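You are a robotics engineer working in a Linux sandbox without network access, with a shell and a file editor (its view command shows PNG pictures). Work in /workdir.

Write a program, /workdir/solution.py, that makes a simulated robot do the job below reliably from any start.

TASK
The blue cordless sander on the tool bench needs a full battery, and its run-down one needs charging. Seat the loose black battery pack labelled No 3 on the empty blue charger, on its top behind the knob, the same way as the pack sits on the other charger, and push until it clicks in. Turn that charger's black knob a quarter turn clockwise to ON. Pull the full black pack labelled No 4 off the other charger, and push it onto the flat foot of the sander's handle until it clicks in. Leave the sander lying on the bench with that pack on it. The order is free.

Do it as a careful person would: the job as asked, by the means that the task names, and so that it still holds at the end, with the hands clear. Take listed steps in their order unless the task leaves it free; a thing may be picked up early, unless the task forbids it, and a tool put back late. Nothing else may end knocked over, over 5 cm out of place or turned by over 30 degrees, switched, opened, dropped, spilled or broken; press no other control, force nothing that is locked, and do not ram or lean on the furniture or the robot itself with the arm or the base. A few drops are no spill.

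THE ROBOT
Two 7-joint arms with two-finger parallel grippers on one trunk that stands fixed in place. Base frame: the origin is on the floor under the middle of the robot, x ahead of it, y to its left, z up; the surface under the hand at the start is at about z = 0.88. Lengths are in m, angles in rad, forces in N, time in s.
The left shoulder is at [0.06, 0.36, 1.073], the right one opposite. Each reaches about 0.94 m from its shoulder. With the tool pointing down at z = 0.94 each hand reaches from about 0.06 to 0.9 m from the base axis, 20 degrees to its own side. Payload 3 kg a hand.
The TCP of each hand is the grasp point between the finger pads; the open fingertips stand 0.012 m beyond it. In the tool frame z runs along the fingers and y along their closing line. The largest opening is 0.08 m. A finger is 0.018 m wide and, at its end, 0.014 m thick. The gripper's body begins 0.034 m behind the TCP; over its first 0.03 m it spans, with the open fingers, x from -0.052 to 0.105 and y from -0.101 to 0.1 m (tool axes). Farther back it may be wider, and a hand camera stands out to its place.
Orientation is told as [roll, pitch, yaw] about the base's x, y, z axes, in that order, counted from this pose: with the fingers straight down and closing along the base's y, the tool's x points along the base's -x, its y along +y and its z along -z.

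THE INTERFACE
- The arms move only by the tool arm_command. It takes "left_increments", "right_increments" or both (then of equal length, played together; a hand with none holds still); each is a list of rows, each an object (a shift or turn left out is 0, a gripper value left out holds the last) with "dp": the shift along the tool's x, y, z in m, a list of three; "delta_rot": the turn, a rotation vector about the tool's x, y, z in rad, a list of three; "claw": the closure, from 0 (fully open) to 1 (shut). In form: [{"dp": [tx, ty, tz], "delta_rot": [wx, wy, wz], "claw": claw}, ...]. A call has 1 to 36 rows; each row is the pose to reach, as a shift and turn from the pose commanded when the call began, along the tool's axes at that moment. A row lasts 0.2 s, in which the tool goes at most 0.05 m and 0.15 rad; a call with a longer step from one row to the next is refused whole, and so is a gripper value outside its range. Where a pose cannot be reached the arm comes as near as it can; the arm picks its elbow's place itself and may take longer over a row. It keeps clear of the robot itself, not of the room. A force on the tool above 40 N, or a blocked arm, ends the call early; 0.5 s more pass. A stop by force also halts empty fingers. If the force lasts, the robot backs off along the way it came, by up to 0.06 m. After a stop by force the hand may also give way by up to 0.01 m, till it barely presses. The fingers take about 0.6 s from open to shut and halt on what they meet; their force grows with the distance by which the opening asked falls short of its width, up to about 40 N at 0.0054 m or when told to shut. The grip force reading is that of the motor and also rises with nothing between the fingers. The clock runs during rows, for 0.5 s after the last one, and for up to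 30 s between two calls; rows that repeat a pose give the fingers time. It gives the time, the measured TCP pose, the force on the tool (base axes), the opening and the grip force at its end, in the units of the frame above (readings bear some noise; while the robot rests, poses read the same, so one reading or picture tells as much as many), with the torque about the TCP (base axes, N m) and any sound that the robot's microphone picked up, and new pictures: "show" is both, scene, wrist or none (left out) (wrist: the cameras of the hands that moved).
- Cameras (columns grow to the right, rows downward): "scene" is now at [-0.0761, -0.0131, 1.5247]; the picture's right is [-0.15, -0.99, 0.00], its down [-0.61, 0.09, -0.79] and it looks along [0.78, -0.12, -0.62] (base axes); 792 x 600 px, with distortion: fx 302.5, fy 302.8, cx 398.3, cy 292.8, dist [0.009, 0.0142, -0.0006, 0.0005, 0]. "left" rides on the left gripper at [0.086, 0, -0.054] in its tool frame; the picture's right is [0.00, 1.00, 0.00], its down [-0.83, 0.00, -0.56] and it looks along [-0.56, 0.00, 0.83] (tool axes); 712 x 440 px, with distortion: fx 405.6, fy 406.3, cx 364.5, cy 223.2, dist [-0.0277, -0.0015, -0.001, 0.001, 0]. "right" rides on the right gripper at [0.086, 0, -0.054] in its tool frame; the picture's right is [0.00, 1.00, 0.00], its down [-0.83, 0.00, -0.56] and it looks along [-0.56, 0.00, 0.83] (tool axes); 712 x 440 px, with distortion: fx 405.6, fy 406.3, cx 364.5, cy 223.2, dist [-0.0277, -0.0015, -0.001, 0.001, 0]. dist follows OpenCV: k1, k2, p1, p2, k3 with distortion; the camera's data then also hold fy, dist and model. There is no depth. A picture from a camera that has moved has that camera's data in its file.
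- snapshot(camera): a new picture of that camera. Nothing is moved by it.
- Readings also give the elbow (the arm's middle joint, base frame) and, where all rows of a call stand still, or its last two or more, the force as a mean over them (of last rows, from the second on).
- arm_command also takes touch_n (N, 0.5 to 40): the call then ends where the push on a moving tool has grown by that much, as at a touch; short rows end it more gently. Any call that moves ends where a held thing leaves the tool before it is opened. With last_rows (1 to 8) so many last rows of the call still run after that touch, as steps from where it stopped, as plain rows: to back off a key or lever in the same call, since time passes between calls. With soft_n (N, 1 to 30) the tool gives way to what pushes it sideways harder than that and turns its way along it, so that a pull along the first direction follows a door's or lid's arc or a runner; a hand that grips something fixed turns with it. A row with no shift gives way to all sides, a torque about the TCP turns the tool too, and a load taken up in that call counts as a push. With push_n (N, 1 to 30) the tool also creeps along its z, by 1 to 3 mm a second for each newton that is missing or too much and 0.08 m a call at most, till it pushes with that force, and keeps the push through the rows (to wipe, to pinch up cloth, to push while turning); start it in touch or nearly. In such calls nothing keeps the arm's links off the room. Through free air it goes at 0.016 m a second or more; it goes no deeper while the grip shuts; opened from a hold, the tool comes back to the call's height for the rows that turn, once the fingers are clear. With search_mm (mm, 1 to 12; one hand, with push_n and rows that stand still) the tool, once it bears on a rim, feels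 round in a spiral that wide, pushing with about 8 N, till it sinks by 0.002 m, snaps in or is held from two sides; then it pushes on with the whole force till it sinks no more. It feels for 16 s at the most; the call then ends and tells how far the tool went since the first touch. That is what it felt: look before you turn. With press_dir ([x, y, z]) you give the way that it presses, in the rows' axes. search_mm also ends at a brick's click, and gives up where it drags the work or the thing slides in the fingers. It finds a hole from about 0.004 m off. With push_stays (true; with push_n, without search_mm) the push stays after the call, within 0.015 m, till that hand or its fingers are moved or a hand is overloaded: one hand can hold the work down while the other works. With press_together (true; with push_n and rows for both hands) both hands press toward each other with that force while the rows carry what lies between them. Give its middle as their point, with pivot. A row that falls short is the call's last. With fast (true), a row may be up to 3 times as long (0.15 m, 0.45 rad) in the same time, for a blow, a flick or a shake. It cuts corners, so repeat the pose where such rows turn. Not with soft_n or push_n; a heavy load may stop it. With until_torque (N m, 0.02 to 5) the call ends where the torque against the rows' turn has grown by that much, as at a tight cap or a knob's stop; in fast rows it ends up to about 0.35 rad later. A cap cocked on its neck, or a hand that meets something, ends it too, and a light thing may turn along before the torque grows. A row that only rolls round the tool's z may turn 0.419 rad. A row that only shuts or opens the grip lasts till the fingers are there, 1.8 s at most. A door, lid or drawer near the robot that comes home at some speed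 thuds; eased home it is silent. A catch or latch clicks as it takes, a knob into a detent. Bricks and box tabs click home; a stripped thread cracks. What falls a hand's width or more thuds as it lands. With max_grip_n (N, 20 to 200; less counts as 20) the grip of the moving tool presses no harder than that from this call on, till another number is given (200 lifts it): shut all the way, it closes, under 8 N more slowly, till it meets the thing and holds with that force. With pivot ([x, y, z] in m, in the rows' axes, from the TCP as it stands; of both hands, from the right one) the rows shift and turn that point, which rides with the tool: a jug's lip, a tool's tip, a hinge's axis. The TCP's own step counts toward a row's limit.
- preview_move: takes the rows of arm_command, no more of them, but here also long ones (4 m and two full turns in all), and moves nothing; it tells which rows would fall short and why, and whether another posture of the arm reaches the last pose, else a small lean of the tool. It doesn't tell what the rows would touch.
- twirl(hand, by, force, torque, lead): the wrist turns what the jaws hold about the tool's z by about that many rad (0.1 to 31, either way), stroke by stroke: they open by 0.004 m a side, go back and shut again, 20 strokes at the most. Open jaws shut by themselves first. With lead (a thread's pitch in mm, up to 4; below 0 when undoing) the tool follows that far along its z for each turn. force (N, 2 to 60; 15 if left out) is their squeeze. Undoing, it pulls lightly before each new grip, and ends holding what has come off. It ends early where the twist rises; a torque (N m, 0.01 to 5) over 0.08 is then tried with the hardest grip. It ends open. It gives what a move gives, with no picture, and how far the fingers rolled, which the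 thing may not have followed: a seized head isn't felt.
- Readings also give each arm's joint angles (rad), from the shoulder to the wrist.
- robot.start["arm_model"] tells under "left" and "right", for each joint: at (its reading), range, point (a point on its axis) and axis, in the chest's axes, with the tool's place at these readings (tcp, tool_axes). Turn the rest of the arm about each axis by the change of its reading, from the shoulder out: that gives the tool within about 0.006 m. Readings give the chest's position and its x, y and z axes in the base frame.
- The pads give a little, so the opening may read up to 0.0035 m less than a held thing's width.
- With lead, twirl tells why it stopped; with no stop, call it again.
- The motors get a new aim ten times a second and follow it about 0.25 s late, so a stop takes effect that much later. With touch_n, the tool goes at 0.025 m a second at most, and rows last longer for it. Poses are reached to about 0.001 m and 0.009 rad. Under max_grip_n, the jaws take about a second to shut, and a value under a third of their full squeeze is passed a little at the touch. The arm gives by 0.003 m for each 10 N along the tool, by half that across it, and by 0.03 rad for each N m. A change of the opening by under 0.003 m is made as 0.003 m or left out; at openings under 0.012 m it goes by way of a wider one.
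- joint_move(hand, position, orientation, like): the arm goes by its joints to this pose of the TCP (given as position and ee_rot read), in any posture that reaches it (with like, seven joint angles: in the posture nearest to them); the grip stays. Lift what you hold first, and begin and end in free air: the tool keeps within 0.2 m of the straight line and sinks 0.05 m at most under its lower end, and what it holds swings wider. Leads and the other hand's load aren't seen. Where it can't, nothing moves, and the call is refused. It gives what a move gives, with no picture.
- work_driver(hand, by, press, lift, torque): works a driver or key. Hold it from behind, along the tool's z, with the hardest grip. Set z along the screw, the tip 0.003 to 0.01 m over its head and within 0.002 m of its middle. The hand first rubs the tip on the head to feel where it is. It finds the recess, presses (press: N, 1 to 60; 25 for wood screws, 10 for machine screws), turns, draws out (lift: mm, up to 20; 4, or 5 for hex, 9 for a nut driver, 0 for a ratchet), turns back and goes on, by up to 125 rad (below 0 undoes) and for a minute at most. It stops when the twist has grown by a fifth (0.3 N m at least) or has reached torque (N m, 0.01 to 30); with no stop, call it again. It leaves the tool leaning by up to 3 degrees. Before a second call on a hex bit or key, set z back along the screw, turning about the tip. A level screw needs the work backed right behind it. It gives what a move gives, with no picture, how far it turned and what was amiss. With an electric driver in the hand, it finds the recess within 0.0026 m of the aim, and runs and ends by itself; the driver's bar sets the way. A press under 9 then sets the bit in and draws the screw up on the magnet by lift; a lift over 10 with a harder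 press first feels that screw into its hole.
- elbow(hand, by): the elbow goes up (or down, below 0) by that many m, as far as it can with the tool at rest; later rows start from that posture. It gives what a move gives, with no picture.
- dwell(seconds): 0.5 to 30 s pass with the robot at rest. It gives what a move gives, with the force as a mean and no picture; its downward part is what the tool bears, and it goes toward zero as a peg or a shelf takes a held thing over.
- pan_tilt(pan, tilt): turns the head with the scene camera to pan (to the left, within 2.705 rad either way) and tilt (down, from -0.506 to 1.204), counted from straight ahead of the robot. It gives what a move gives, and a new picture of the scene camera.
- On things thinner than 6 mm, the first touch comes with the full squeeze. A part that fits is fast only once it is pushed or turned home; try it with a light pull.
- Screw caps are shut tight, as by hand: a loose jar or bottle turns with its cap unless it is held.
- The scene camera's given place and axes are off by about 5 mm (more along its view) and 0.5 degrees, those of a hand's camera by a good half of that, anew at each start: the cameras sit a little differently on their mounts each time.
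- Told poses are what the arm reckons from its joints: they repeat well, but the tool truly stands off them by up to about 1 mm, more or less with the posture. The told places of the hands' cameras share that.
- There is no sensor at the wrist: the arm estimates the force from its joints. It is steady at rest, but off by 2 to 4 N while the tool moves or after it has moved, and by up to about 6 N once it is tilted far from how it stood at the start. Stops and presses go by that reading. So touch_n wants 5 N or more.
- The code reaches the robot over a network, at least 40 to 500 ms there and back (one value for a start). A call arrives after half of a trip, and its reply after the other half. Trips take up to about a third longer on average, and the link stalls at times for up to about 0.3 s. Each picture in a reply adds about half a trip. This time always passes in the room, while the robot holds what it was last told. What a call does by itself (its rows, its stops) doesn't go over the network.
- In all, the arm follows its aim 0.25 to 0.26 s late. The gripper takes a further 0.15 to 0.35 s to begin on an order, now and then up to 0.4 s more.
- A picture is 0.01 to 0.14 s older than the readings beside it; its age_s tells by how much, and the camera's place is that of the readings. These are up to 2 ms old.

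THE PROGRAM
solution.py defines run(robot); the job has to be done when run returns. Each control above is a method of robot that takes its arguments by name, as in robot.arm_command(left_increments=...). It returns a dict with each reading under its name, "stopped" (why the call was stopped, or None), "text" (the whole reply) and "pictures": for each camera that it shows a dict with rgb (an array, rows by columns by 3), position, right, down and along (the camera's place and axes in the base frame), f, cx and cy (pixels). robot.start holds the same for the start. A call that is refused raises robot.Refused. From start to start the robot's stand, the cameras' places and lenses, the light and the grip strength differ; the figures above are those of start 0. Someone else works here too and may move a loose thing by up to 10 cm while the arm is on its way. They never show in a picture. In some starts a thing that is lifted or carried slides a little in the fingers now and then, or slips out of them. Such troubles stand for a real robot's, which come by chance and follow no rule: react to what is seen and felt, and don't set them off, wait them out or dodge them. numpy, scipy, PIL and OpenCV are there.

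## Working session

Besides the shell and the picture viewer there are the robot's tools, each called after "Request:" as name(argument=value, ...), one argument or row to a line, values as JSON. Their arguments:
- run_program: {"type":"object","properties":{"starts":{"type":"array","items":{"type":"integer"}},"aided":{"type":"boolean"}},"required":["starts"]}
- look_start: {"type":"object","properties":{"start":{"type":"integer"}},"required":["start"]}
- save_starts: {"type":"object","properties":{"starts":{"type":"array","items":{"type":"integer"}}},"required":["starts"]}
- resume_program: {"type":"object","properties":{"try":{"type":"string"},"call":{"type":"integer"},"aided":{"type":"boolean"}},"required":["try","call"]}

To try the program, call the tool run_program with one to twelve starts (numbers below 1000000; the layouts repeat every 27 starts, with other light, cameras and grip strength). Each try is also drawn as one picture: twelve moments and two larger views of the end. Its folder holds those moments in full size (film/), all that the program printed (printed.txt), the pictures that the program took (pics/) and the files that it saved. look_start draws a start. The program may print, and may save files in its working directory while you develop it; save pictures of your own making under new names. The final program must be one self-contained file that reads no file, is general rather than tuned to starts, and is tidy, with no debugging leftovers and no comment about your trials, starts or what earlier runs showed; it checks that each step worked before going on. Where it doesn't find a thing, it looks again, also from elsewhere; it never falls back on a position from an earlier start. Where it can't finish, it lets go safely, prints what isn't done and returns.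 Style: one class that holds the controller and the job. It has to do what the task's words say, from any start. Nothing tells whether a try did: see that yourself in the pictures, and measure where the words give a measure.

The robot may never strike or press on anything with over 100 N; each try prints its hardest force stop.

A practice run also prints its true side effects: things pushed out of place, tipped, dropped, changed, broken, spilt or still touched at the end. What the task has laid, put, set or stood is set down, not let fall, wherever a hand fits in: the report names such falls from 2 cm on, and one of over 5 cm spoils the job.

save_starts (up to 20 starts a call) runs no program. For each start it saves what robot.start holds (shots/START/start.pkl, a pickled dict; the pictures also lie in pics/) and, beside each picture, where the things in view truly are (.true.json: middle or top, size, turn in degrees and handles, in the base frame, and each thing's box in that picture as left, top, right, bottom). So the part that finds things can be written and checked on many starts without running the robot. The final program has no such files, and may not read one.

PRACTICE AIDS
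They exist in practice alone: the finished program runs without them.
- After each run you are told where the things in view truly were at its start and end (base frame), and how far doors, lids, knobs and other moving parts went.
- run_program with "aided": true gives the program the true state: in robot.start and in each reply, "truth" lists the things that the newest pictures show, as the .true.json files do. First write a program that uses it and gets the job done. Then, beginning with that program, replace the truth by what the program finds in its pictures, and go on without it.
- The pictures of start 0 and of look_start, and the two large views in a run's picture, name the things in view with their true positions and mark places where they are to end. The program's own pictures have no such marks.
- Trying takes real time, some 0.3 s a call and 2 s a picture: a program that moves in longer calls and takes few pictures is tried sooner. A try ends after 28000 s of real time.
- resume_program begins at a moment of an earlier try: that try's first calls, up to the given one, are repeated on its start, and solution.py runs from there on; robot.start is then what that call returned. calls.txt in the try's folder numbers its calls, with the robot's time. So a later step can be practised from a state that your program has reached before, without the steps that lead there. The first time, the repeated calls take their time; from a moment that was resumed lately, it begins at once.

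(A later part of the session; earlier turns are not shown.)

```bash
cd /workdir && sed -n 1,430p dev/p2.py
```

```text
def fit_held_pack(view, tool, held):
    """The share of its edges that were met, and the pose in the tool's frame, of a pack that may have slid."""
    values, met = fit_edges([view], PACK_SHAPES, lambda v, _: inv(view.camera) @ tool @ shift(*v) @ held,
                            (0.01, 0.001, 0.01, 0.005, 0.2, 0.005), 0.008)
    return met, shift(*values) @ held


def knob_angle(view, charger):
    """Where the white line on the knob points, in the charger's frame, and how clearly it shows."""
    angles = np.arange(-180, 180, 2) * DEG
    line, left, right = (
        paint_at(view, "light", [carry(charger @ shift(rz=a), grid((0.005, 0.007, 0.009, 0.011), [y], [KNOB_TOP]))
                                 for a in angles]) for y in (0, 0.003, -0.003))
    contrast = (line - np.maximum(left, right)).mean(1)
    return angles[contrast.argmax()], contrast.max()


# ---------------------------------------------------------------- the arms

SIDES = {"left": 1, "right": -1}
OTHER = {"left": "right", "right": "left"}
SHOULDER = np.array([0.06, 0.36, 1.073])
UPPER_ARM, FOREARM, WRIST_LINK, FLANGE = 0.327, 0.393, 0.088, 0.207
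PARKED = np.array([0.38, 0.52, 1.28])
PARKED_POSTURE = [-0.3, -0.6, 0, 2.1, 0, 1.65, -0.3]
STANDOFF = 0.075
HOVER = 0.03
GOOD_FIT = 0.55
PLATE_VIEWS = [  # for the right hand: point on the charger, distance, yaw, pitch
    ((0.02, -0.1), 0.30, 0, 17), ((0, 0), 0.20, -50, 0), ((0, 0), 0.21, 30, 30),
    ((0, -0.04), 0.22, 110, 0), ((-0.08, 0.03), 0.27, 45, 0)]


def nearest_hand(point):
    return "left" if point[1] > 0.1 else "right"


def easiest_yaw(hand, point):
    """The tool's yaw in the middle of what the wrist can turn."""
    return heading(point - SHOULDER * (1, SIDES[hand], 1)) - SIDES[hand] * 45 * DEG


def awkwardness(hand, tool):
    """How near to its limits the arm, with its elbow up, comes at this pose; infinite beyond them."""
    forearm = flange = carry(tool, -FLANGE * Z) - SHOULDER * (1, SIDES[hand], 1)
    along = tool[:3, 2]
    for _ in range(4):
        link = unit(forearm - forearm @ along * along)
        wrist = flange - WRIST_LINK * link
        span = norm(wrist)
        sag = np.arccos(np.clip((FOREARM ** 2 + span ** 2 - UPPER_ARM ** 2) / (2 * FOREARM * span), -1, 1)) + 12 * DEG
        across = unit(np.cross(Z, wrist))
        forearm = Rotation.from_rotvec(sag * across).apply(wrist / span)
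    roll = np.arctan2(along @ across, along @ np.cross(across, forearm))
    bend = np.arccos(np.clip(forearm @ along, -1, 0.9999))
    twist = wrap(45 * DEG - SIDES[hand] * np.arctan2(link @ tool[:3, 1], -link @ tool[:3, 0]))
    shares = np.array([(span - 0.44) / 0.235, roll / (115 * DEG), 14 * DEG / bend, twist / (160 * DEG)])
    return 3 * np.sum(shares ** 4) if abs(shares).max() < 1 else np.inf


def upright(tool):
    return tool_pose(tool[:3, 3], yaw=tool_angles(tool)[2])


def corners(start, goal, height):
    """The corners of a way that crosses no lower than height; it makes wide turns with the tool upright."""
    ends = [turned(tool, z=max(0, height - tool[2, 3])) for tool in (start, goal)]
    if abs(wrap(tool_angles(goal)[2] - tool_angles(start)[2])) > 20 * DEG:
        ends[1:1] = [upright(tool) for tool in ends if tool[2, 2] > -0.95]
    return ends


def line(hand, start, goal, step, turn):
    """The tool's poses on a straight way, turning the way round that the wrist allows."""
    ends = np.array([[*tool[:3, 3], *tool_angles(tool)] for tool in (start, goal)])
    for end in ends:
        middle = easiest_yaw(hand, end[:3])
        end[5] = middle + wrap(end[5] - middle)
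    change = ends[1] - ends[0]
    count = int(max(norm(change[:3]) / step, norm(change[3:]) / turn)) + 1
    return [tool_pose(values[:3], *values[3:]) for values in np.linspace(*ends, count + 1)[1:]]


def between(hand, *tools, step=0.04, turn=0.13):
    return [tool for start, goal in zip(tools, tools[1:]) for tool in line(hand, start, goal, step, turn)]


def increments(start, tools):
    """The rows that lead from start through these poses; a turn may go on beyond half a circle."""
    rows, turn = [], np.zeros(3)
    for tool in tools:
        step = inv(start) @ tool
        short = Rotation.from_matrix(step[:3, :3]).as_rotvec()
        long = short * (1 - 2 * np.pi / max(norm(short), 1e-9))
        turn = long if norm(short) > 0.5 and norm(long - turn) < norm(short - turn) else short
        rows.append({"dp": step[:3, 3].tolist(), "delta_rot": turn.tolist()})
    return rows


def looking_at(point, distance, yaw, pitch=0):
    return tool_pose(point, pitch=pitch, yaw=yaw) @ shift(*-(CAMERA_PLACE + distance * CAMERA_AXIS))


def pushing(pack):
    """The tool's pose with the fingertips on the top face of a pack that lies on its side."""
    return tool_pose(carry(pack, (0, 0, PACK_HALF[2] + 0.012)) + 0.008 * Z, pitch=-15 * DEG, yaw=heading(-pack[:3, 2]))


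# ---------------------------------------------------------------- the job

BOXES = {"bench": [((-5, -5, -1), (5, 5, 0))], "empty charger": CHARGER_BOXES, "full charger": CHARGER_BOXES,
         "sander": SANDER_BOXES, "pack No 3": PACK_BOXES, "pack No 4": PACK_BOXES}
CHARGERS = ("empty charger", "full charger")
SEAT_TRIES = [(0, 0), (0, 0)] + [(0.003 * np.cos(a), 0.003 * np.sin(a)) for a in np.arange(0, 360, 60) * DEG]
FOOT_TRIES = (0, 0, 0.0025, -0.0025, 0.005, -0.005)
ALL_YAWS = np.arange(-180, 180, 10) * DEG


class BatterySwap:
    """Drives the robot and does the job."""

    def __init__(self, robot):
        self.robot, self.state = robot, robot.start
        self.things = {"bench": shift(z=BENCH_HEIGHT)}
        self.mounts = {camera: np.eye(4) for camera in ("scene", *SIDES)}
        self.casts = {camera: 0.0 for camera in self.mounts}
        self.hand_for = {}  # the hand that measures and serves each charger
        self.setbacks = []  # grips that failed or were out of reach: (place, hand, grasp, added cost)
        self.pack = "pack No 3"  # the pack that is being worked on
        self.held = None  # its pose in the tool's frame while a hand holds it
        self.carrier = self.grasp = self.taken_from = None  # that hand, its grasp, and where it took the pack
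        self.holder = None  # the hand that holds the sander
        self.home = None  # where the sander lay before it was slid

    # ------------------------------------------------------------ moving

    def tool(self, hand):
        return tool_pose(self.state[hand + "_position"], *self.state[hand + "_ee_rot"])

    def opening(self, hand):
        return self.state[hand + "_opening"]

    def command(self, hand, rows, **options):
        """Plays rows; tells whether they ran to their end."""
        self.state = self.robot.arm_command(**{hand + "_increments": rows}, **options)
        return not self.state["stopped"]

    def heard(self, sound):
        return any(line.startswith("heard") and sound in line for line in self.state["text"].splitlines())

    def set_claw(self, hand, claw):
        self.command(hand, [{"claw": claw}])

    def grips(self, hand, width):
        return abs(self.opening(hand) - width) < 0.005

    def grip(self, hand, width):
        """Closes the fingers up to a thing, then firmly; tells whether they hold something of its width."""
        self.set_claw(hand, 1 - width / FULL_OPENING)
        return any(self.command(hand, [{"claw": 1.0}]) for _ in range(2)) and self.grips(hand, width)

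    def move(self, hand, *goals, step=0.04, turn=0.13, **options):
        """Moves the tool straight from goal to goal; tells whether nothing stopped it."""
        start, rows = self.tool(hand), min(36, int(2.7 / turn))
        tools = between(hand, start, *goals, step=step, turn=turn)
        for first in range(0, len(tools), rows):
            part = tools[first:first + rows]
            if not self.command(hand, increments(start, part), **options):
                return False
            start = part[-1]
        return True

    def feel_to(self, hand, goal):
        """Goes the last stretch to a pose slowly, halting at a touch; tells whether it got there."""
        for _ in range(2):
            self.move(hand, goal, step=0.005, touch_n=8)
            if near(self.tool(hand), goal, 0.004, 3 * DEG):
                return True
        return False

    def reaches(self, hand, *goals):
        self.park(OTHER[hand])
        stops = [self.tool(hand), *goals]
        way = [corner for start, goal in zip(stops, goals) for corner in corners(start, goal, 0)[1:]]
        rows = increments(stops[0], between(hand, stops[0], *way, step=0.3, turn=0.6))
        return "fall short" not in self.robot.preview_move(**{hand + "_increments": rows})["text"]

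    def clearance(self, points, *without):
        """How far the points keep from all known things but those named."""
        gaps = [np.inf]
        for name, frame in self.things.items():
            if name not in without:
                local = carry(inv(frame), points).T
                gaps += [np.maximum(np.c_[[low]].T - local, local - np.c_[[high]].T).max(0).min()
                         for low, high in BOXES[name]]
        return min(gaps)

    def cross(self, hand, goal):
        """Takes the tool through free air, at the lowest height that clears everything."""
        points, without, step, margin = GRIPPER_POINTS, (), 0.04, 0.02
        if hand == self.carrier:
            points, without = np.vstack([points, carry(self.held, PACK_POINTS)]), (self.pack,)
            step, margin = 0.025, 0.025
        start = self.tool(hand)
        for height in np.arange(min(start[2, 3], goal[2, 3]), 1.5, 0.01):
            way = corners(start, goal, height)
            if all(self.clearance(carry(tool, points), *without) > margin
                   for tool in [way[0], *between(hand, *way, step=0.02)]):
                break
        return self.move(hand, way[0], *way, way[-1], goal, step=step)

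    def at(self, hand, goal):
        return near(self.tool(hand), goal, 0.015, 4 * DEG)

    def park(self, hand):
        """Takes a hand aside; an arm that has wound itself up is brought there by its joints."""
        goal = tool_pose(PARKED * (1, SIDES[hand], 1))
        if not self.at(hand, goal):
            self.cross(hand, goal)
        if not self.at(hand, goal):
            self.move(hand, turned(self.tool(hand), z=max(0, PARKED[2] - self.tool(hand)[2, 3])))
            self.state = self.robot.joint_move(hand=hand, position=goal[:3, 3].tolist(), orientation=[0, 0, 0],
                                               like=PARKED_POSTURE)

    def travel(self, hand, goal):
        """Takes the empty tool to a pose, with the other arm aside unless it holds the sander."""
        if OTHER[hand] != self.holder:
            self.park(OTHER[hand])
        if not self.cross(hand, goal):
            raise RuntimeError(f"the {hand} hand was stopped on its way")
        return self.at(hand, goal)

    def press(self, hand, way, travel):
        """Pushes in small steps until something clicks in, then eases off; tells whether it clicked."""
        start, rest = self.tool(hand), np.array(self.state[hand + "_force"])
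        pushed, clicked = 0.0, False
        while not clicked and pushed < travel:
            force = (rest - self.state[hand + "_force"]) @ way
            if force > 37:
                break
            step = 0.003 if force < 24 else 0.0015
            if not self.command(hand, increments(start, [turned(start, *way * step)] * 2)):
                return self.heard("snap")
            pushed, clicked = pushed + step, self.heard("snap")
        give = pushed - (self.tool(hand) - start)[:3, 3] @ way
        self.command(hand, increments(start, [turned(start, *-way * give * part) for part in (0.5, 1)]))
        return clicked or self.heard("snap")

    def let_go(self, hand, claw=0.0):
        """Opens the fingers and draws them back."""
        self.set_claw(hand, claw)
        if hand == self.carrier:
            self.carrier = None
        if hand == self.holder:
            self.holder = None
        self.move(hand, self.tool(hand) @ shift(z=-STANDOFF), step=0.02)

    # ------------------------------------------------------------ looking

    def view(self, camera):
        view = make_view(self.robot.snapshot(camera=camera)["pictures"][camera], self.casts[camera])
        view.camera = view.camera @ self.mounts[camera]
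        if camera in SIDES:
            for side in (1, -1):
                hide(view, carry(self.tool(camera), finger_points(self.opening(camera), side)))
        return view

    def look(self, hand, tool):
        self.travel(hand, tool)
        return self.view(hand)

    def views_of(self, point, distance):
        """Yields a hand's views of a point, from one side after another."""
        options = [(awkwardness(hand, tool) + 0.5 * (hand != nearest_hand(point)), hand, tool) for hand in SIDES
                   for tool in (looking_at(point, distance, yaw, 10 * DEG) for yaw in ALL_YAWS[::6])]
        for cost, hand, tool in sorted(options, key=lambda option: option[0])[:3]:
            if cost < np.inf:
                yield self.look(hand, tool)

    def overviews(self):
        """Yields the head's views of the bench, in one direction after another."""
        for hand in SIDES:
            self.park(hand)
        for pan in (0, -0.5, 0.5):
            self.state = self.robot.pan_tilt(pan=pan, tilt=0.7)
            yield self.view("scene")

    def bench_height(self):
        return self.things["bench"][2, 3]

    def find_chargers(self):
        for view in self.overviews():
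            middle = (0.58, 0, BENCH_HEIGHT + CHARGER_HEIGHT)
            found = search([view], CHARGER_MARKS, middle, (0.3, 0.65), 0.01, ALL_YAWS, 2)
            if len(found) == 2 and found[1][0] > 0.64:
                frames = sorted((frame for _, frame in found), key=lambda frame: paint_at(
                    view, "black", carry(frame @ CHARGER_SEAT, 0.7 * PACK_POINTS)).mean())
                self.things.update(zip(CHARGERS, frames))
                self.things["pack No 4"] = frames[1] @ CHARGER_SEAT
                self.casts["scene"] = colour_cast([view], frames)
                return
        raise RuntimeError("the two chargers are not to be seen")

    def calibrate(self, hand, name):
        """Measures a charger, and how the hand's camera sits on its mount, from views of the knob's plate."""
        for _ in range(3):
            rough, side = self.things[name], -SIDES[hand]
            views = []
            for (x, y), distance, yaw, pitch in PLATE_VIEWS:
                views.append(self.look(hand, looking_at(carry(rough, (x, side * y, 0)), distance, side * yaw * DEG, pitch * DEG)))
            yaws = heading(rough[:3, 0]) + np.arange(-20, 21, 4) * DEG
            (_, rough), = search(views, CHARGER_MARKS, rough[:3, 3], (0.05, 0.05), 0.003, yaws)
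            values, met = fit_edges(
                views, CHARGER_PLATE, lambda v, view: inv(view.camera @ shift(*v[4:])) @ turned(rough, *v[:3], rz=v[3]),
                [0.01, 0.01, 0.01, 0.05] + [0.003] * 3 + [0.006] * 3, 0.01)
            self.things[name] = turned(rough, *values[:3], rz=values[3])
            if met > GOOD_FIT:
                self.mounts[hand] = self.mounts[hand] @ shift(*values[4:])
                self.casts[hand] = colour_cast(views, [self.things[name]])
                return
        raise RuntimeError(f"the plate of the {name} can't be measured")

    def sander_guesses(self):
        if "sander" in self.things:
            yield self.things["sander"]
        for view in self.overviews():
            middle = (0.55, 0, self.bench_height() + SANDER_HEIGHT)
            for score, frame in search([self.without_known(view, "sander")], SANDER_MARKS, middle, (0.3, 0.7), 0.01, ALL_YAWS):
                if score > 0.6:
                    yield frame

    def without_known(self, view, sought):
        """The view without the chargers and the packs on them."""
        for name, frame in self.things.items():
            if name != sought and (name.startswith("pack") or name in CHARGERS and sought == "sander"):
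                hide(view, carry(frame, filled(BOXES[name][:1])))
        return view

    def refit_sander(self, view, rough):
        frame, met = fit_pose([view], SANDER_FOOT + ([] if self.holder else SANDER_STRIPE), rough, 0.012)
        if met > 0.3:
            self.things["sander"] = turned(frame, z=self.bench_height() + SANDER_HEIGHT - frame[2, 3])
        return met > 0.3

    def find_sander(self):
        for guess in self.sander_guesses():
            for view in self.views_of(carry(guess, (0.07, 0.03, 0)), 0.28):
                (score, rough), = search([view], SANDER_MARKS, guess[:3, 3], (0.13, 0.13), 0.008, ALL_YAWS)
                if score > 0.65 and self.refit_sander(self.without_known(view, "sander"), rough):
                    return
        raise RuntimeError("the sander is not to be seen")

    def support(self, point):
        """The point of the bench, or of a charger's top, under a point."""
        for name in CHARGERS:
            low, high = np.array(CHARGER_BOXES[0])[:, :2]
            local = carry(inv(self.things[name]), point)[:2]
            if np.all(local > low) and np.all(local < high):
                return np.array([*point[:2], self.things[name][2, 3]])
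        return np.array([*point[:2], self.bench_height()])

    def pack_guesses(self):
        if self.pack in self.things:
            yield self.things[self.pack][:3, 3]
        for view in self.overviews():
            middles = [self.support(point) for point in grid(np.arange(0.3, 0.86, 0.07), np.arange(-0.7, 0.7, 0.07), [0])]
            for score, frame in distinct(search_pack([self.without_known(view, self.pack)], middles, 3), 0.08, 2):
                if score > 0.65:
                    yield frame[:3, 3]

    def resting(self, pack):
        """The pack's pose let down onto what is under its middle."""
        return turned(pack, z=self.support(pack[:3, 3])[2] - carry(pack, PACK_CORNERS)[:, 2].min())

    def accept_pack(self, *fits):
        """Takes the best of these fits of the pack as its pose if it is good; tells whether it is."""
        score, frame = max(fits, key=lambda fit: fit[0], default=(0, None))
        if score > GOOD_FIT:
            settled = self.resting(levelled(frame))
            self.things[self.pack] = settled if near(settled, frame, 0.01, 3 * DEG) else frame
        return score > GOOD_FIT

    def find_pack_near(self, point):
        """Looks for the pack as it was expected, then lying flat anywhere near the point, then leaning."""
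        expected = [self.resting(levelled(frame)) for name, frame in self.things.items() if name == self.pack]
        middles = [self.support(point + offset) for offset in grid(*[np.arange(-0.14, 0.15, 0.07)] * 2, [0])]
        views = []
        for view in self.views_of(self.support(point) + 0.03 * Z, 0.28):
            views.append(self.without_known(view, self.pack))
            if self.accept_pack(*(fit_pack([view], frame) for frame in expected)) or self.accept_pack(
                    *(identify_pack([view], frame) for _, frame in search_pack([view], middles, 2)[:4])):
                return True
        for _, rough in distinct(search_pack(views, middles, 2), 0.05, 2) if views else ():
            found = search_leaning_pack(views, rough[:3, 3], 6)
            if self.accept_pack(*(identify_pack(views, frame, leaning=True) for _, frame in found)):
                return True
        return False

    def find_pack(self):
        if not any(self.find_pack_near(guess) for guess in self.pack_guesses()):
            raise RuntimeError(f"{self.pack} is not to be seen")

    def survey(self):
        self.find_chargers()
        self.hand_for = dict(zip(sorted(CHARGERS, key=lambda name: -self.things[name][1, 3]), SIDES))
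        for name, hand in self.hand_for.items():
            self.calibrate(hand, name)
        self.things["pack No 4"] = self.things["full charger"] @ CHARGER_SEAT
        self.things["bench"] = shift(z=np.mean([self.things[name][2, 3] for name in CHARGERS]) - CHARGER_HEIGHT)
        self.find_sander()

    # ------------------------------------------------------------ handling a pack

    def spots(self):
        """Points of the bench in front of the chargers."""
        return [carry(self.things[name], (-0.16, y, -CHARGER_HEIGHT)) for name in CHARGERS for y in (-0.09, 0.04)]

    def free_places(self):
        """Poses of the pack at the free spots, in each rest in which it can be gripped anew."""
        places = [shift(*spot, rz=yaw) @ rest for spot in self.spots() for yaw in ALL_YAWS[::3]
                  for rest in (UPRIGHT, ON_END, ON_END @ PACK_FLIPS[2])]
        return [place for place in places if self.clearance(carry(place, PACK_POINTS), "bench", self.pack) > 0.02]

    def grip_costs(self, place):
        """What it costs each hand to hold a pack that rests at this place by each grasp."""
        costs = np.full((len(SIDES), len(GRASPS)), np.inf)
        seated = [name for name in CHARGERS if near(place, self.things[name] @ CHARGER_SEAT, 0.004, 30 * DEG)]
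        for k, grasp in enumerate(GRASPS):
```

```bash
cd /workdir && sed -n 430,830p dev/p2.py
```

```text
        for k, grasp in enumerate(GRASPS):
            tool = place @ grasp.tool
            if tool[2, 2] < -0.6 and (grasp.central or not seated):
                gap = min(self.clearance(carry(tool @ shift(z=-back), GRIPPER_POINTS), self.pack) for back in (0, STANDOFF))
                if gap > 0.003:
                    costs[:, k] = [awkwardness(hand, tool) + grasp.cost + max(0, 2 - 100 * gap) for hand in SIDES]
        for name in seated:
            costs[[hand != self.hand_for[name] for hand in SIDES]] = np.inf
        return costs.ravel()

    def plan(self, goals):
        """The first step (hand, grasp, place) of the easiest way to bring the pack to one of the goals, or None.

        The goals come as (cost, pose). On the way the pack may be set down and gripped anew.
        """
        start = self.things[self.pack]
        places = [start, *self.free_places(), *(goal for _, goal in goals)]
        grips = list(product(SIDES, GRASPS))
        plain = np.array([self.grip_costs(place) for place in places])
        middles = np.array(places)[:, :3, 3]
        carrying = 5 + 4 * norm(middles[:, None] - middles, axis=2)
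        while True:
            costs = plain.copy()
            for where, hand, grasp, cost in self.setbacks:
                grip = [pair[0] == hand and pair[1] is grasp for pair in grips].index(True)
                costs[[near(place, where, 0.01, 5 * DEG) for place in places], grip] += cost
            steps = (costs[:, None] + costs).min(2) + carrying
            to_go = np.concatenate([np.full(len(places) - len(goals), np.inf), [cost for cost, _ in goals]])
            for _ in range(4):
                to_go = np.minimum(to_go, (steps + to_go).min(1))
            if to_go[0] == np.inf:
                return None
            index = (steps[0] + to_go).argmin()
            grip = (costs[0] + costs[index]).argmin()
            hand, grasp = grips[grip]
            way = [start @ grasp.tool @ shift(z=-STANDOFF), start @ grasp.tool]
            if not self.reaches(hand, *way):
                self.setbacks.append((start, hand, grasp, np.inf))
            elif not self.reaches(hand, *way, places[index] @ grasp.tool):
                self.setbacks.append((places[index], hand, grasp, np.inf))
            else:
                return hand, grasp, places[index]

    def pick_up(self, hand, grasp):
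        """Grips and lifts the pack if it still lies where it was; otherwise finds it again."""
        planned = self.things[self.pack]
        before = planned @ grasp.tool @ shift(z=-STANDOFF)
        view = self.look(hand, before)
        score, seen = fit_pack([view], planned)
        if view.camera[2, 2] > -0.5 and near(seen, planned, 0.01, 12 * DEG):
            seen = planned  # a level view is only good enough to confirm it
        if not self.accept_pack((score, seen)):
            self.find_pack()
        if not near(self.things[self.pack], planned, 0.015, 10 * DEG):
            return False
        if not self.at(hand, before) and not self.travel(hand, before):
            self.setbacks.append((planned, hand, grasp, np.inf))
            self.park(hand)
            return False
        tool = self.things[self.pack] @ grasp.tool
        if self.move(hand, tool @ shift(z=-0.055)) and self.feel_to(hand, tool) and self.grip(hand, grasp.width):
            self.carrier, self.grasp, self.taken_from = hand, grasp, self.things[self.pack]
            self.held = inv(grasp.tool)
            if self.move(hand, turned(self.tool(hand), z=0.025), step=0.003) and self.well_held():
                return True
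        self.setbacks.append((planned, hand, grasp, 1))
        self.recover(hand)
        return False

    def well_held(self):
        """Measures how the pack sits between the fingers; tells whether it is there and has hardly slid."""
        hand, met = self.carrier, 0.0
        if self.grips(hand, self.grasp.width):
            met, held = fit_held_pack(self.view(hand), self.tool(hand), self.held)
            self.held = held if met > 0.5 else self.held
        self.things[self.pack] = self.tool(hand) @ self.held
        return met > 0.5 and near(self.held, inv(self.grasp.tool), 0.01, 12 * DEG)

    def hover(self, place):
        """Brings the held pack to just above a place, allowing for how it sits in the fingers."""
        hand, above = self.carrier, turned(place, z=HOVER)
        for _ in range(5):
            goal = above @ inv(self.held)
            close = near(self.tool(hand), goal, 0.03, 20 * DEG)
            free = self.move(hand, goal, step=0.01) if close else self.cross(hand, goal)
            if not self.well_held() or not free:
                return False
            if near(self.things[self.pack], above, 0.0015, 1.5 * DEG):
                break
        return near(self.things[self.pack], above, 0.005, 4 * DEG)

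    def lower(self):
        """Lets the held pack down until it rests, then lets go of it."""
        hand = self.carrier
        for attempt in range(3):
            pack = self.things[self.pack] = self.tool(hand) @ self.held
            height = carry(pack, PACK_CORNERS)[:, 2].min() - self.support(pack[:3, 3])[2]
            if not self.grips(hand, self.grasp.width) or attempt and height < 0.004:
                break
            self.move(hand, turned(self.tool(hand), z=-max(height, 0) - 0.02), step=0.002, touch_n=7)
        self.let_go(hand)

    def put_down(self):
        """Frees the hand of the pack: on the spot if there is room under it, else where it was taken."""
        below = carry(self.resting(self.tool(self.carrier) @ self.held), PACK_POINTS)
        if self.grips(self.carrier, self.grasp.width) and self.clearance(below, self.pack) < -0.002:
            self.hover(self.taken_from)
        self.lower()

    def recover(self, hand):
        """After a step with the pack that failed, frees the hand and finds the pack again."""
        if self.carrier:
            self.put_down()
        else:
            self.let_go(hand)
        self.find_pack()

    def set_down(self, place):
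        if self.hover(place):
            self.lower()
            self.things[self.pack] = place
        else:
            self.setbacks.append((place, self.carrier, self.grasp, 1))
            self.recover(self.carrier)

    def seat(self, place):
        """Pushes the held pack onto the charger; tells whether it clicked in."""
        hand = self.carrier
        for x, y in SEAT_TRIES:
            if not self.hover(turned(place, x, y)):
                break
            self.move(hand, turned(place, x, y, 0.005) @ inv(self.held), step=0.005)
            if self.grips(hand, self.grasp.width) and self.press(hand, -Z, 0.04):
                self.things[self.pack] = place
                self.let_go(hand)
                return True
        self.recover(hand)
        return False

    def drag_pack(self):
        """Draws a pack that can't be gripped where it lies into the open, with the fingertips on its top."""
        pack = self.things[self.pack]
        hand = nearest_hand(pack[:3, 3])
        least = min(0.003, self.clearance(carry(pack, PACK_POINTS), "bench", self.pack) - 0.003)
        top = np.array([*pack[:2, 3], carry(pack, PACK_CORNERS)[:, 2].max() + 0.012])
        ways = [(spot - pack[:3, 3]) * (1, 1, 0) * part for spot in self.spots() for part in (0.25, 0.5, 0.75, 1)]
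        tools = sorted((tool_pose(top, yaw=yaw) for yaw in ALL_YAWS[::3]), key=lambda tool: awkwardness(hand, tool))
        for way, tool in product(sorted(ways, key=norm), tools[:6]):
            points = np.vstack([carry(pack, PACK_POINTS), carry(tool, HAND_POINTS)])
            end = self.resting(levelled(turned(pack, *way)))
            if all(self.clearance(points + way * part, "bench", self.pack) > least for part in np.linspace(0, 1, 12)) \
                    and self.clearance(carry(end, PACK_POINTS), "bench", self.pack) > 0.03:
                self.set_claw(hand, 1.0)
                self.travel(hand, turned(tool, z=0.03))
                self.move(hand, turned(tool, z=-0.04), step=0.003, touch_n=8)
                self.move(hand, turned(self.tool(hand), *way), step=0.005, push_n=12)
                self.move(hand, turned(self.tool(hand), z=STANDOFF), step=0.02)
                self.set_claw(hand, 0.0)
                self.things[self.pack] = end
                return self.find_pack()
        raise RuntimeError(f"{self.pack} can't be gripped where it lies")

    def take_towards(self, goals):
        """Picks the pack up for the next step of its way to one of the goals; gives that step's place, or None."""
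        step = self.plan(goals)
        if step is None:
            return self.drag_pack()
        return step[2] if self.pick_up(*step[:2]) else None

    # ------------------------------------------------------------ handling the sander

    def hold_sander(self, hand):
        for _ in range(4):
            planned = self.things["sander"]
            self.set_claw(hand, 0.0)
            self.travel(hand, planned @ HANDLE_GRASP @ shift(z=-0.1))
            if self.refit_sander(self.view(hand), planned) and near(self.things["sander"], planned, 0.012, 8 * DEG):
                tool = self.things["sander"] @ HANDLE_GRASP
                self.set_claw(hand, 0.2)
                if self.move(hand, tool @ shift(z=-0.05)) and self.feel_to(hand, tool) and self.grip(hand, HANDLE_WIDTH):
                    self.holder = hand
                    return
                self.let_go(hand, 0.2)
            self.set_claw(hand, 0.0)
            self.find_sander()
        raise RuntimeError("the sander's handle can't be gripped")

    def slide_way(self, hand, start, goal, points, *without):
        """The tool's poses on the shortest way along which the sander clears everything, or None."""
        first, last = start @ HANDLE_GRASP, goal @ HANDLE_GRASP
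        tools = between(hand, first, last, step=0.01, turn=0.04)
        least = min(0.01, *(self.clearance(carry(frame, points), "bench", "sander", *without) - 0.002 for frame in (start, goal)))
        for offset in sorted(grid(*[np.arange(-0.09, 0.1, 0.03)] * 2, [0]), key=norm):
            way = [turned(tool, *offset * np.sin(np.pi * k / len(tools))) for k, tool in enumerate(tools, 1)]
            if all(awkwardness(hand, tool) < np.inf and self.clearance(
                    carry(tool @ inv(HANDLE_GRASP), points), "bench", "sander", *without) > least for tool in way):
                return way
        return None

    def slide_sander(self, goal, points, *without):
        hand, start = self.holder, self.things["sander"]
        way = self.slide_way(hand, start, goal, points, *without)
        if way is None:
            raise RuntimeError("there is no room to slide the sander")
        offset = inv(start @ HANDLE_GRASP) @ self.tool(hand)
        for first in range(0, len(way), 36):
            done = self.command(hand, increments(self.tool(hand), [tool @ offset for tool in way[first:first + 36]]))
            self.things["sander"] = self.tool(hand) @ inv(HANDLE_GRASP @ offset)
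            if not done:
                raise RuntimeError("the sander was stopped on its way")

    def work_places(self, hand):
        """Where the pack may lie, with costs, for one hand to slide the sander up to it and the other to push."""
        sander, side = self.things["sander"], SIDES[hand]
        charger = min((self.things[name] for name in CHARGERS), key=lambda frame: apart(frame, sander)[0])
        places = []
        for x, y, yaw in grid((-0.15, -0.18), (0.04, 0.08, 0.12, 0.16), (60, 75, 90)):
            goal = charger @ shift(x, side * y, SANDER_HEIGHT - CHARGER_HEIGHT, rz=side * yaw * DEG)
            pack = goal @ SANDER_SEAT
            gaps = [self.clearance(carry(goal @ shift(x=x), SANDER_POINTS), "bench", "sander", self.pack) for x in (0, 0.03)]
            gaps += [self.clearance(carry(pack, PACK_POINTS), "bench", self.pack),
                     self.clearance(carry(pushing(pack), GRIPPER_POINTS), "sander", self.pack)]
            cost = awkwardness(hand, goal @ HANDLE_GRASP) + awkwardness(OTHER[hand], pushing(pack))
            if min(gaps) > 0.012:
                places.append((cost + 10 * apart(goal, sander)[0] + max(0, 2 - 100 * min(gaps)), pack))
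        return places

    def measure_gap(self, hand):
        """Measures the lying pack and the sander's foot in one view, so that their errors cancel."""
        pack = self.things[self.pack]
        view = self.look(hand, looking_at(carry(pack, (0, 0, -0.01)) + 0.035 * Z, 0.2, heading(-pack[:3, 2]), -5 * DEG))
        if not self.accept_pack(fit_pack([view], pack)):
            return False
        hide(view, carry(self.things[self.pack], PACK_CORNERS))
        return self.refit_sander(view, self.things["sander"])

    def line_up(self, hand, offset):
        """Moves the held sander until its foot faces the pack across a small gap."""
        for _ in range(5):
            if not self.measure_gap(hand):
                return False
            sander, goal = self.things["sander"], self.things[self.pack] @ inv(SANDER_SEAT) @ shift(0.008, offset)
            miss = inv(goal) @ sander
            if abs(miss[0, 3]) < 0.003 and abs(miss[1, 3]) < 0.001 and apart(goal, sander)[1] < 1.5 * DEG:
                break
            self.move(self.holder, goal @ inv(sander) @ self.tool(self.holder), step=0.004, turn=0.03)
            self.things["sander"] = goal
        return True

    def push_on(self, hand):
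        """Pushes the lying pack against the foot with the fingertips; tells whether it clicked in."""
        pack = self.things[self.pack]
        way = -pack[:3, 2]
        start = turned(pushing(pack), *-0.012 * way)
        self.set_claw(hand, 0.5)
        self.travel(hand, turned(start, z=0.05))
        clicked = self.feel_to(hand, start) and self.press(hand, way, 0.06)
        self.move(hand, start, turned(start, z=0.06), step=0.02)
        self.set_claw(hand, 0.0)
        self.things[self.pack] = self.things["sander"] @ SANDER_SEAT
        return clicked

    def join(self, hand):
        """Slides the held sander up to the lying pack, which this hand pushes on; tells whether it clicked in."""
        self.slide_sander(self.things[self.pack] @ inv(SANDER_SEAT) @ shift(x=0.03), SANDER_POINTS)
        for offset in FOOT_TRIES:
            if not self.line_up(hand, offset):
                return False
            if self.push_on(hand):
                return True
        return False

    def return_sander(self, fitted):
        """Slides the held sander back to where it lay, and lets go of it."""
        hand = self.holder
        self.park(OTHER[hand])
        if fitted:
            self.slide_sander(self.home, np.vstack([SANDER_POINTS, carry(SANDER_SEAT, PACK_POINTS)]), self.pack)
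            self.things[self.pack] = self.things["sander"] @ SANDER_SEAT
        else:
            self.slide_sander(self.things["sander"] @ shift(x=0.02), SANDER_POINTS)
            self.slide_sander(self.home, SANDER_POINTS)
        self.let_go(hand, 0.2)
        self.set_claw(hand, 0.0)

    # ------------------------------------------------------------ the steps

    def charge_pack(self):
        self.pack, seat = "pack No 3", self.things["empty charger"] @ CHARGER_SEAT
        self.find_pack()
        for _ in range(12):
            place = self.take_towards([(0, seat)])
            if place is seat:
                if self.seat(seat):
                    return
            elif place is not None:
                self.set_down(place)
        raise RuntimeError("the pack does not click in")

    def switch_on(self):
        charger, hand = self.things["empty charger"], self.hand_for["empty charger"]
        for attempt in range(4):
            view = self.look(hand, charger @ looking_at(KNOB_TOP * Z, 0.19, (15, -15)[attempt // 2] * DEG, 17 * DEG))
            angle, contrast = knob_angle(view, charger)
            if contrast < 0.25:
                continue
            if abs(wrap(angle - KNOB_ON)) < 12 * DEG:
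                return
            tool = charger @ tool_pose((0, 0, KNOB_TOP - 0.001), yaw=angle)
            self.set_claw(hand, 0.5)
            self.travel(hand, turned(tool, z=0.04))
            if self.feel_to(hand, tool):
                self.set_claw(hand, 1.0)
                self.move(hand, turned(tool, rz=wrap(KNOB_ON - angle) - 5 * DEG), turn=0.08, until_torque=0.8)
            self.let_go(hand, 0.5)
            self.set_claw(hand, 0.0)
        raise RuntimeError("the knob does not point to ON")

    def lay_pack(self, holder):
        """Takes the full pack off its charger and turns it onto its side, where the sander can be slid up to it."""
        for _ in range(16):
            goals = self.work_places(holder)
            if any(near(self.things[self.pack], goal, 0.015, 8 * DEG) for _, goal in goals):
                return
            place = self.take_towards(goals)
            if place is not None:
                self.set_down(place)
        raise RuntimeError("the pack can't be laid before the sander")

    def pack_on_sander(self):
        self.find_sander()
        self.find_pack()
        return near(self.things[self.pack], self.things["sander"] @ SANDER_SEAT, 0.02, 10 * DEG)

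    def sander_at_home(self):
        return near(self.things["sander"], self.home, 0.025, 10 * DEG)

    def fit_sander(self):
        self.pack = "pack No 4"
        for _ in range(4):
            fitted = self.pack_on_sander()
            holder = nearest_hand(self.things["sander"][:3, 3])
            if self.home is not None and not self.sander_at_home():
                self.hold_sander(holder)
            elif fitted:
                return
            else:
                self.lay_pack(holder)
                self.hold_sander(holder)
                if self.home is None or not self.sander_at_home():
                    self.home = self.things["sander"]
                fitted = self.join(OTHER[holder])
            self.return_sander(fitted)
        raise RuntimeError("the pack does not hold on the sander")

    def free_hands(self):
        """Sets down what is held, opens the fingers and takes the hands aside."""
        if self.carrier:
            self.put_down()
        if self.holder:
            self.let_go(self.holder, 0.2)
        for hand in sorted(SIDES, key=lambda hand: self.tool(hand)[2, 3]):
            self.park(hand)
            self.set_claw(hand, 0.0)

    def succeeds(self, step):
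        try:
            step()
        except (RuntimeError, self.robot.Refused) as trouble:
            print(f"{step.__name__}: {trouble}")
            return False
        return True

    def achieve(self, step):
        """Tries a step a few times, each time anew with free hands; tells whether it is done."""
        for _ in range(3):
            if self.succeeds(step):
                return True
            self.succeeds(self.free_hands)
        return False

    def run(self):
        steps = {"pack No 3 onto the empty charger": self.charge_pack,
                 "that charger's knob to ON": self.switch_on,
                 "pack No 4 onto the sander": self.fit_sander}
        surveyed = self.achieve(self.survey)
        undone = [name for name, step in steps.items() if not (surveyed and self.achieve(step))]
        self.succeeds(self.free_hands)
        print("Not done: " + "; ".join(undone) if undone else "The job is done.")


def run(robot):
    BatterySwap(robot).run()
```

```bash
cd /workdir && cat dev/x3.py dev/trace.py dev/build.sh dev/ev.py dev/lg.sh dev/ed.py dev/replay.py; ls runs | tail -30
```

```text
# ================================================================ DEV: staged bad landings of pack 3
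def _staged(robot):
    job = BatterySwap(robot)
    job.survey(); job.find_pack()
    ch = job.things["empty charger"]
    layout = int(round((ch[1, 3] + 0.065) / 0.05))
    scenes = [[(-0.048, 0.07, 0), (-0.085, 0.035, 90), (0.0, 0.012, 90)],
              [(0.05, 0.155, 10), (0.06, 0.118, 90), (-0.03, -0.02, 45)],
              [(0.06, -0.047, 0), (-0.043, 0.06, 80), (0.01, 0.075, 20)]][layout]
    seat = ch @ CHARGER_SEAT
    spot = [p for p in job.free_places() if p[2, 2] > 0.9 and abs(p[1, 3] - ch[1, 3] + 0.09) < 0.01 and abs(heading(p[:3, 0])) > 3]
    for x, y, yaw in scenes:
        _log("SCENE", x, y, yaw)
        try:
            while job.take_towards([(0, seat)]) is None: pass
            hand = job.carrier
            place = ch @ shift(x, y, 0.03, rz=yaw * DEG)
            if awkwardness(hand, place @ inv(job.held)) > awkwardness(hand, place @ PACK_FLIPS[3] @ inv(job.held)): place = place @ PACK_FLIPS[3]
            while job.clearance(carry(turned(place, z=-0.002), PACK_POINTS), job.pack) > 0.002: place = turned(place, z=-0.002)
            while job.clearance(carry(place, PACK_POINTS), job.pack) < 0.002: place = turned(place, z=0.002)
            job.cross(hand, turned(place, z=0.03) @ inv(job.held)); job.move(hand, place @ inv(job.held), step=0.005)
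            job.things[job.pack] = place; job.let_go(hand)
            _log("RELEASED", _f(place))
            job.find_pack()
            for _ in range(6):
                p = job.take_towards([(0, spot[0])])
                if p is not None:
                    job.set_down(p)
                    if p is spot[0]: _log("RECOVERED"); break
        except RuntimeError as e:
            _log("FAILED", e); return
def run(robot):
    try: _staged(_Tap(robot))
    except Exception:
        _log(_tb.format_exc()); print(_tb.format_exc().strip().split("\n")[-1])


# ================================================================ DEV TRACE (not part of the final program)
import warnings as _w; _w.filterwarnings("ignore", "Gimbal")
_SEEN = set()
import time as _time, traceback as _tb, functools as _ft
_LOG = open("log.txt", "w", buffering=1)
_DEPTH = [0]
_N = [0]
def _log(*a): print(" " * _DEPTH[0], *a, file=_LOG)
def _f(x):
    if isinstance(x, np.ndarray) and x.shape == (4, 4):
        return "<%.1f %.1f %.1f|%.1f %.1f %.1f>" % (*(x[:3, 3] * 1e3), *(Rotation.from_matrix(x[:3, :3]).as_euler("xyz") / DEG))
    if isinstance(x, np.ndarray): return str(np.round(x, 4).tolist()) if x.size < 12 else "arr"
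    if isinstance(x, (float, np.floating)): return "%.3f" % x
    if isinstance(x, SimpleNamespace): return "G%d" % [g is x for g in GRASPS].index(True) if hasattr(x, "central") else "view"
    if isinstance(x, (tuple, list)): return "(" + ",".join(map(_f, x)) + ")" if len(x) < 6 else "[%d]" % len(x)
    return str(x)[:60]
class _Tap:
    def __init__(s, robot): s.robot = robot; s.start = robot.start; s.Refused = robot.Refused
    def __getattr__(s, name):
        fn = getattr(s.robot, name)
        def call(**kw):
            _N[0] += 1
            r = fn(**kw)
            hands = [h for h in SIDES if h + "_increments" in kw or kw.get("hand") == h]
            opts = {k: v for k, v in kw.items() if not k.endswith("_increments")}
            line = "#%d %s %s" % (_N[0], name[:4], opts or "")
            if name == "preview_move": line += " " + r["text"][:150].replace("\n", " ")
            else:
                for h in hands:
                    line += " %s n%d t%.0f p%s r%s F%s o%.1f" % (h[0], len(kw.get(h + "_increments", [])), r["time_s"], np.round(np.array(r[h + "_position"]) * 1e3, 1).tolist(), np.round(np.array(r[h + "_ee_rot"]) / DEG, 1).tolist(), r[h + "_force"], r[h + "_opening"] * 1e3) + " q" + str(np.round(np.array(r[h + "_joint angles"]) / DEG).astype(int).tolist())
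                if r.get("stopped"): line += " STOP " + str(r["stopped"]).replace("stopped in ", "").replace("the force on the tool changed by as much as was asked", "TOUCH")[:90]
                line += " ".join(" !" + l[:140] for l in r["text"].split("\n") if l.strip() and not l.startswith(("stops so far", "time_s", "left_", "right_", "chest", "head ", "left joints", "right joints")) and name != "snapshot" and not (r.get("stopped") and str(r["stopped"])[:30] in l))
            for t in r.get("truth", []) if name in ("snapshot", "pan_tilt") else []:
                if t["name"] in ("battery pack", "cordless sander"):
                    c = t["centre"]
                    if t["name"][0] == "c":
                        a = (t["yaw"] + 90) * DEG; c = np.array(c) - shift(rz=a)[:3, :3] @ (0.112, 0.05, 0)
                    item = " T%s(%.1f %.1f %.1f y%.1f t%.1f)" % (t["name"][0], *(np.array(c) * 1e3), t["yaw"] + (90 if t["name"][0] == "c" else 0), t["tilt"])
                    if item not in _SEEN: line += item.replace(".0", ""); _SEEN.add(item)
                
            _log(line.replace(", ", ","))
            return r
        return call
def _wrap(owner, name, enter):
    fn = owner[name] if isinstance(owner, dict) else getattr(owner, name)
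    @_ft.wraps(fn)
    def g(*a, **k):
        args = ",".join(_f(x) for x in a if not isinstance(x, BatterySwap))
        if enter: _log(">" + name, args); _DEPTH[0] += 1
        t = _time.process_time()
        try: r = fn(*a, **k)
        except Exception as e:
            _log("EXC in", name, repr(e)); raise
        finally:
            if enter: _DEPTH[0] -= 1
        extra = ""
        if name in ("accept_pack", "well_held"): extra = _f(a[0].things.get(a[0].pack)) + (" held " + _f(a[0].held) if name == "well_held" else "")
        if name == "refit_sander": extra = _f(a[0].things.get("sander"))
        if name == "calibrate": extra = _f(a[0].things[a[2]]) + _f(a[0].mounts[a[1]]) + _f(a[0].casts[a[1]])
        if r is not None or extra: _log("=" + name, _f(r), extra, "%.1fs" % (_time.process_time() - t) if _time.process_time() - t > 1.5 else "")
        return r
    if isinstance(owner, dict): owner[name] = g
    else: setattr(owner, name, g)
for _n in ("fit_pack", "identify_pack", "fit_held_pack", "knob_angle", "search", "search_leaning_pack"):
    _wrap(globals(), _n, False)
for _n in ("accept_pack", "refit_sander", "well_held", "plan"): _wrap(BatterySwap, _n, False)
for _n in ("survey calibrate find_chargers find_sander find_pack pick_up recover hover set_down seat press hold_sander slide_sander line_up push_on "
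           "charge_pack switch_on lay_pack fit_sander join return_sander pack_on_sander put_down drag_pack free_hands let_go").split():
    if hasattr(BatterySwap, _n): _wrap(BatterySwap, _n, True)
_run = run
def run(robot):
    try: _run(_Tap(robot))
    except Exception:
        _log(_tb.format_exc()); print(_tb.format_exc().strip().split("\n")[-1])
cd /workdir
cat dev/p1.py dev/p2.py > solution.py
for part in "$@"; do cat dev/$part.py >> solution.py; done
python3 -c "import ast;ast.parse(open('solution.py').read())" && wc -l solution.py
"""short event list per run: python3 dev/ev.py 016"""
import sys,re,glob
for f in sorted(glob.glob('/workdir/runs/%s_start*/log.txt'%sys.argv[1]),key=lambda f:int(f.split('start')[1].split('/')[0])):
    out=[]; L=open(f).read().split('\n')
    for i,l in enumerate(L):
        s=l.strip()
        if s.startswith('>pick_up'): out.append(s.split()[1].replace('left,G','l').replace('right,G','r'))
        elif s.startswith('=well_held False'):
            m=re.search(r'\(([\d.]+)',L[i-1]) if 'fit_held' in L[i-1] else None
            out.append('SLID(%s)'%m[1][:4] if m else 'GONE')
        elif s.startswith('=pick_up False'): out.append('x')
        elif 'STOP' in s and not ('TOUCH' in s or 'torque grew' in s or 'left the tool' in s): out.append('STOP%s[%s]'%(s.split()[0],s.split('STOP')[1].split('):')[-1][:45]))
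        elif s.startswith('>find_pack') and i>60 and 'pack_on_sander' not in ''.join(L[i-9:i]): 
            t=[re.findall(r'Tb\(.*?\)',x) for x in L[i:i+8]]; t=sum(t,[]); out.append('find'+(t[0][2:] if t else ''))
        elif s.startswith('>press'): out.append('P')
        elif s.startswith('=press False'): out.append('noclick')
        elif s.startswith('>switch_on'): out.append('| knob |')
        elif s.startswith('=knob_angle') : out.append('k%.0f'%(float(s.split('(')[1].split(',')[0])*57.3))
        elif s.startswith('>hold_sander'): out.append('| hold')
        elif s.startswith('=refit_sander False'): out.append('nofit')
        elif s.startswith('=join'): out.append('join'+s.split()[1][0])
        elif s.startswith('>drag'): out.append('DRAG')
        elif s.startswith('>find_lean'): out.append('LEAN')
        elif s.startswith('EXC') and (not out or not out[-1].startswith('EXC')): out.append('EXC[%s]'%s.split('(',1)[1][:50])
        elif ' join ' in s[:12]: out.append('JOINT')
    print(f.split('/')[-2][4:],' '.join(out)[:int(sys.argv[2]) if len(sys.argv)>2 else 420])
# usage: lg.sh run from to [width]   (hides plain free moves unless ALL=1)
f=/workdir/runs/$1/log.txt
if [ -n "$ALL" ]; then sed -n "${2:-1},${3:-9999}p" $f; else sed -n "${2:-1},${3:-9999}p" $f | awk '!/^ *#[0-9]+ (arm_|prev)/ || /STOP|!|short/'; fi | sed -e "s/{'camera': '\(.\)[a-z]*'}/\1/" | cut -c1-${4:-190}
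class Ed:
    def __init__(s,path): s.path=path; s.p=open(path).read()
    def __call__(s,a,b):
        assert s.p.count(a)==1,(s.p.count(a),a)
        s.p=s.p.replace(a,b); open(s.path,'w').write(s.p)
    def block(s,start,end,new):
        i=s.p.index(start); j=s.p.index(end,i+1)
        s.p=s.p[:i]+new+s.p[j:]; open(s.path,'w').write(s.p)
import sys,re,glob,warnings; sys.path.insert(0,'dev'); sys.path.insert(0,'.'); warnings.filterwarnings('ignore')
from util import loadpic
from solution import *
def P(s):
    v=np.array(re.findall(r'-?[\d.]+',s),float); return pose(v[:3]/1e3,Rotation.from_euler('xyz',v[3:6]*DEG).as_matrix())
def F(x): return "<%.1f %.1f %.1f|%.1f %.1f %.1f>" % (*(x[:3, 3] * 1e3), *(Rotation.from_matrix(x[:3, :3]).as_euler("xyz") / DEG))
def shots(folder,pics=None):
    """yields (call number, hand, tool, view maker, following log lines) for wrist snapshots"""
    lines=open(folder+'/log.txt').read().split('\n'); files=[f for f in sorted(glob.glob((pics or folder)+'/*.png')) if '/000_' not in f]
    mounts={}; tools={}; op={}; k=0; hand=None
    for i,l in enumerate(lines):
        if '>calibrate' in l: hand=l.split()[1].split(',')[0]
        if '=calibrate' in l: m=re.findall(r'<.*?>',l); mounts[hand]=P(m[1]),float(l.split('>')[-1].split()[0])
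        m=re.search(r' ([lr]) n\d+ t\d+ p(\[.*?\]) r(\[.*?\]).* o([\d.]+)',l)
        if m: h={'l':'left','r':'right'}[m[1]]; tools[h]=tool_pose(np.array(eval(m[2]))/1e3,*np.array(eval(m[3]))*DEG); op[h]=float(m[4])/1e3
        m=re.match(r' *#(\d+) (snap|pan_)',l)
        if m:
            f=files[k]; k+=1; h=f.split('_')[-1][:-4]
            if h in mounts:
                def make(f=f,h=h,t=tools[h],o=op[h],mt=mounts[h]):
                    v=make_view(loadpic(f),mt[1]); v.camera=v.camera@mt[0]
                    for s in (1,-1): hide(v,carry(t,finger_points(o,s)))
                    return v
                yield int(m[1]),f,tools[h],make,lines[i:i+12]
def overlay(path,v,frame,shapes,crop=None):
    pic=loadpic(path); im=cv2.undistort(pic['rgb'],v.lens,np.asarray(pic['dist'],float)); im=(255*(im/255.)**0.6).astype(np.uint8)
    for corners,normal,paint in shapes:
        loc=carry(inv(v.camera)@frame,corners)
        if normal is not None and (inv(v.camera)@frame)[:3,:3]@normal@loc.mean(0)>0: continue
        cv2.polylines(im,[cv2.convexHull((pixels(v,loc)*16).astype(np.int32))],True,(255,0,0),1,cv2.LINE_AA,4)
    return im
def packviews():
    import pickle
    for it in pickle.load(open('/tmp/packviews.pkl','rb')):
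        v=SimpleNamespace(**vars(it[-1])); v.paints={k:a.astype(np.float32) for k,a in v.paints.items()}; v.shown=v.shown.astype(np.float32); yield (*it[:-1],v)
008_start0
009_start0
010_start0
011_start0
012_start0
012_start1
012_start2
012_start3
012_start4
012_start5
013_start5
014_start0
014_start1
014_start2
015_start0
015_start1
015_start2
015_start3
016_start10
016_start11
016_start12
016_start13
016_start14
016_start15
016_start4
016_start5
016_start6
016_start7
016_start8
016_start9
```

```bash
cd /workdir && cp dev/p1.py dev/p1_r17.py && cp dev/p2.py dev/p2_r17.py && sh dev/build.sh trace x3
```

```text
1368 solution.py
```

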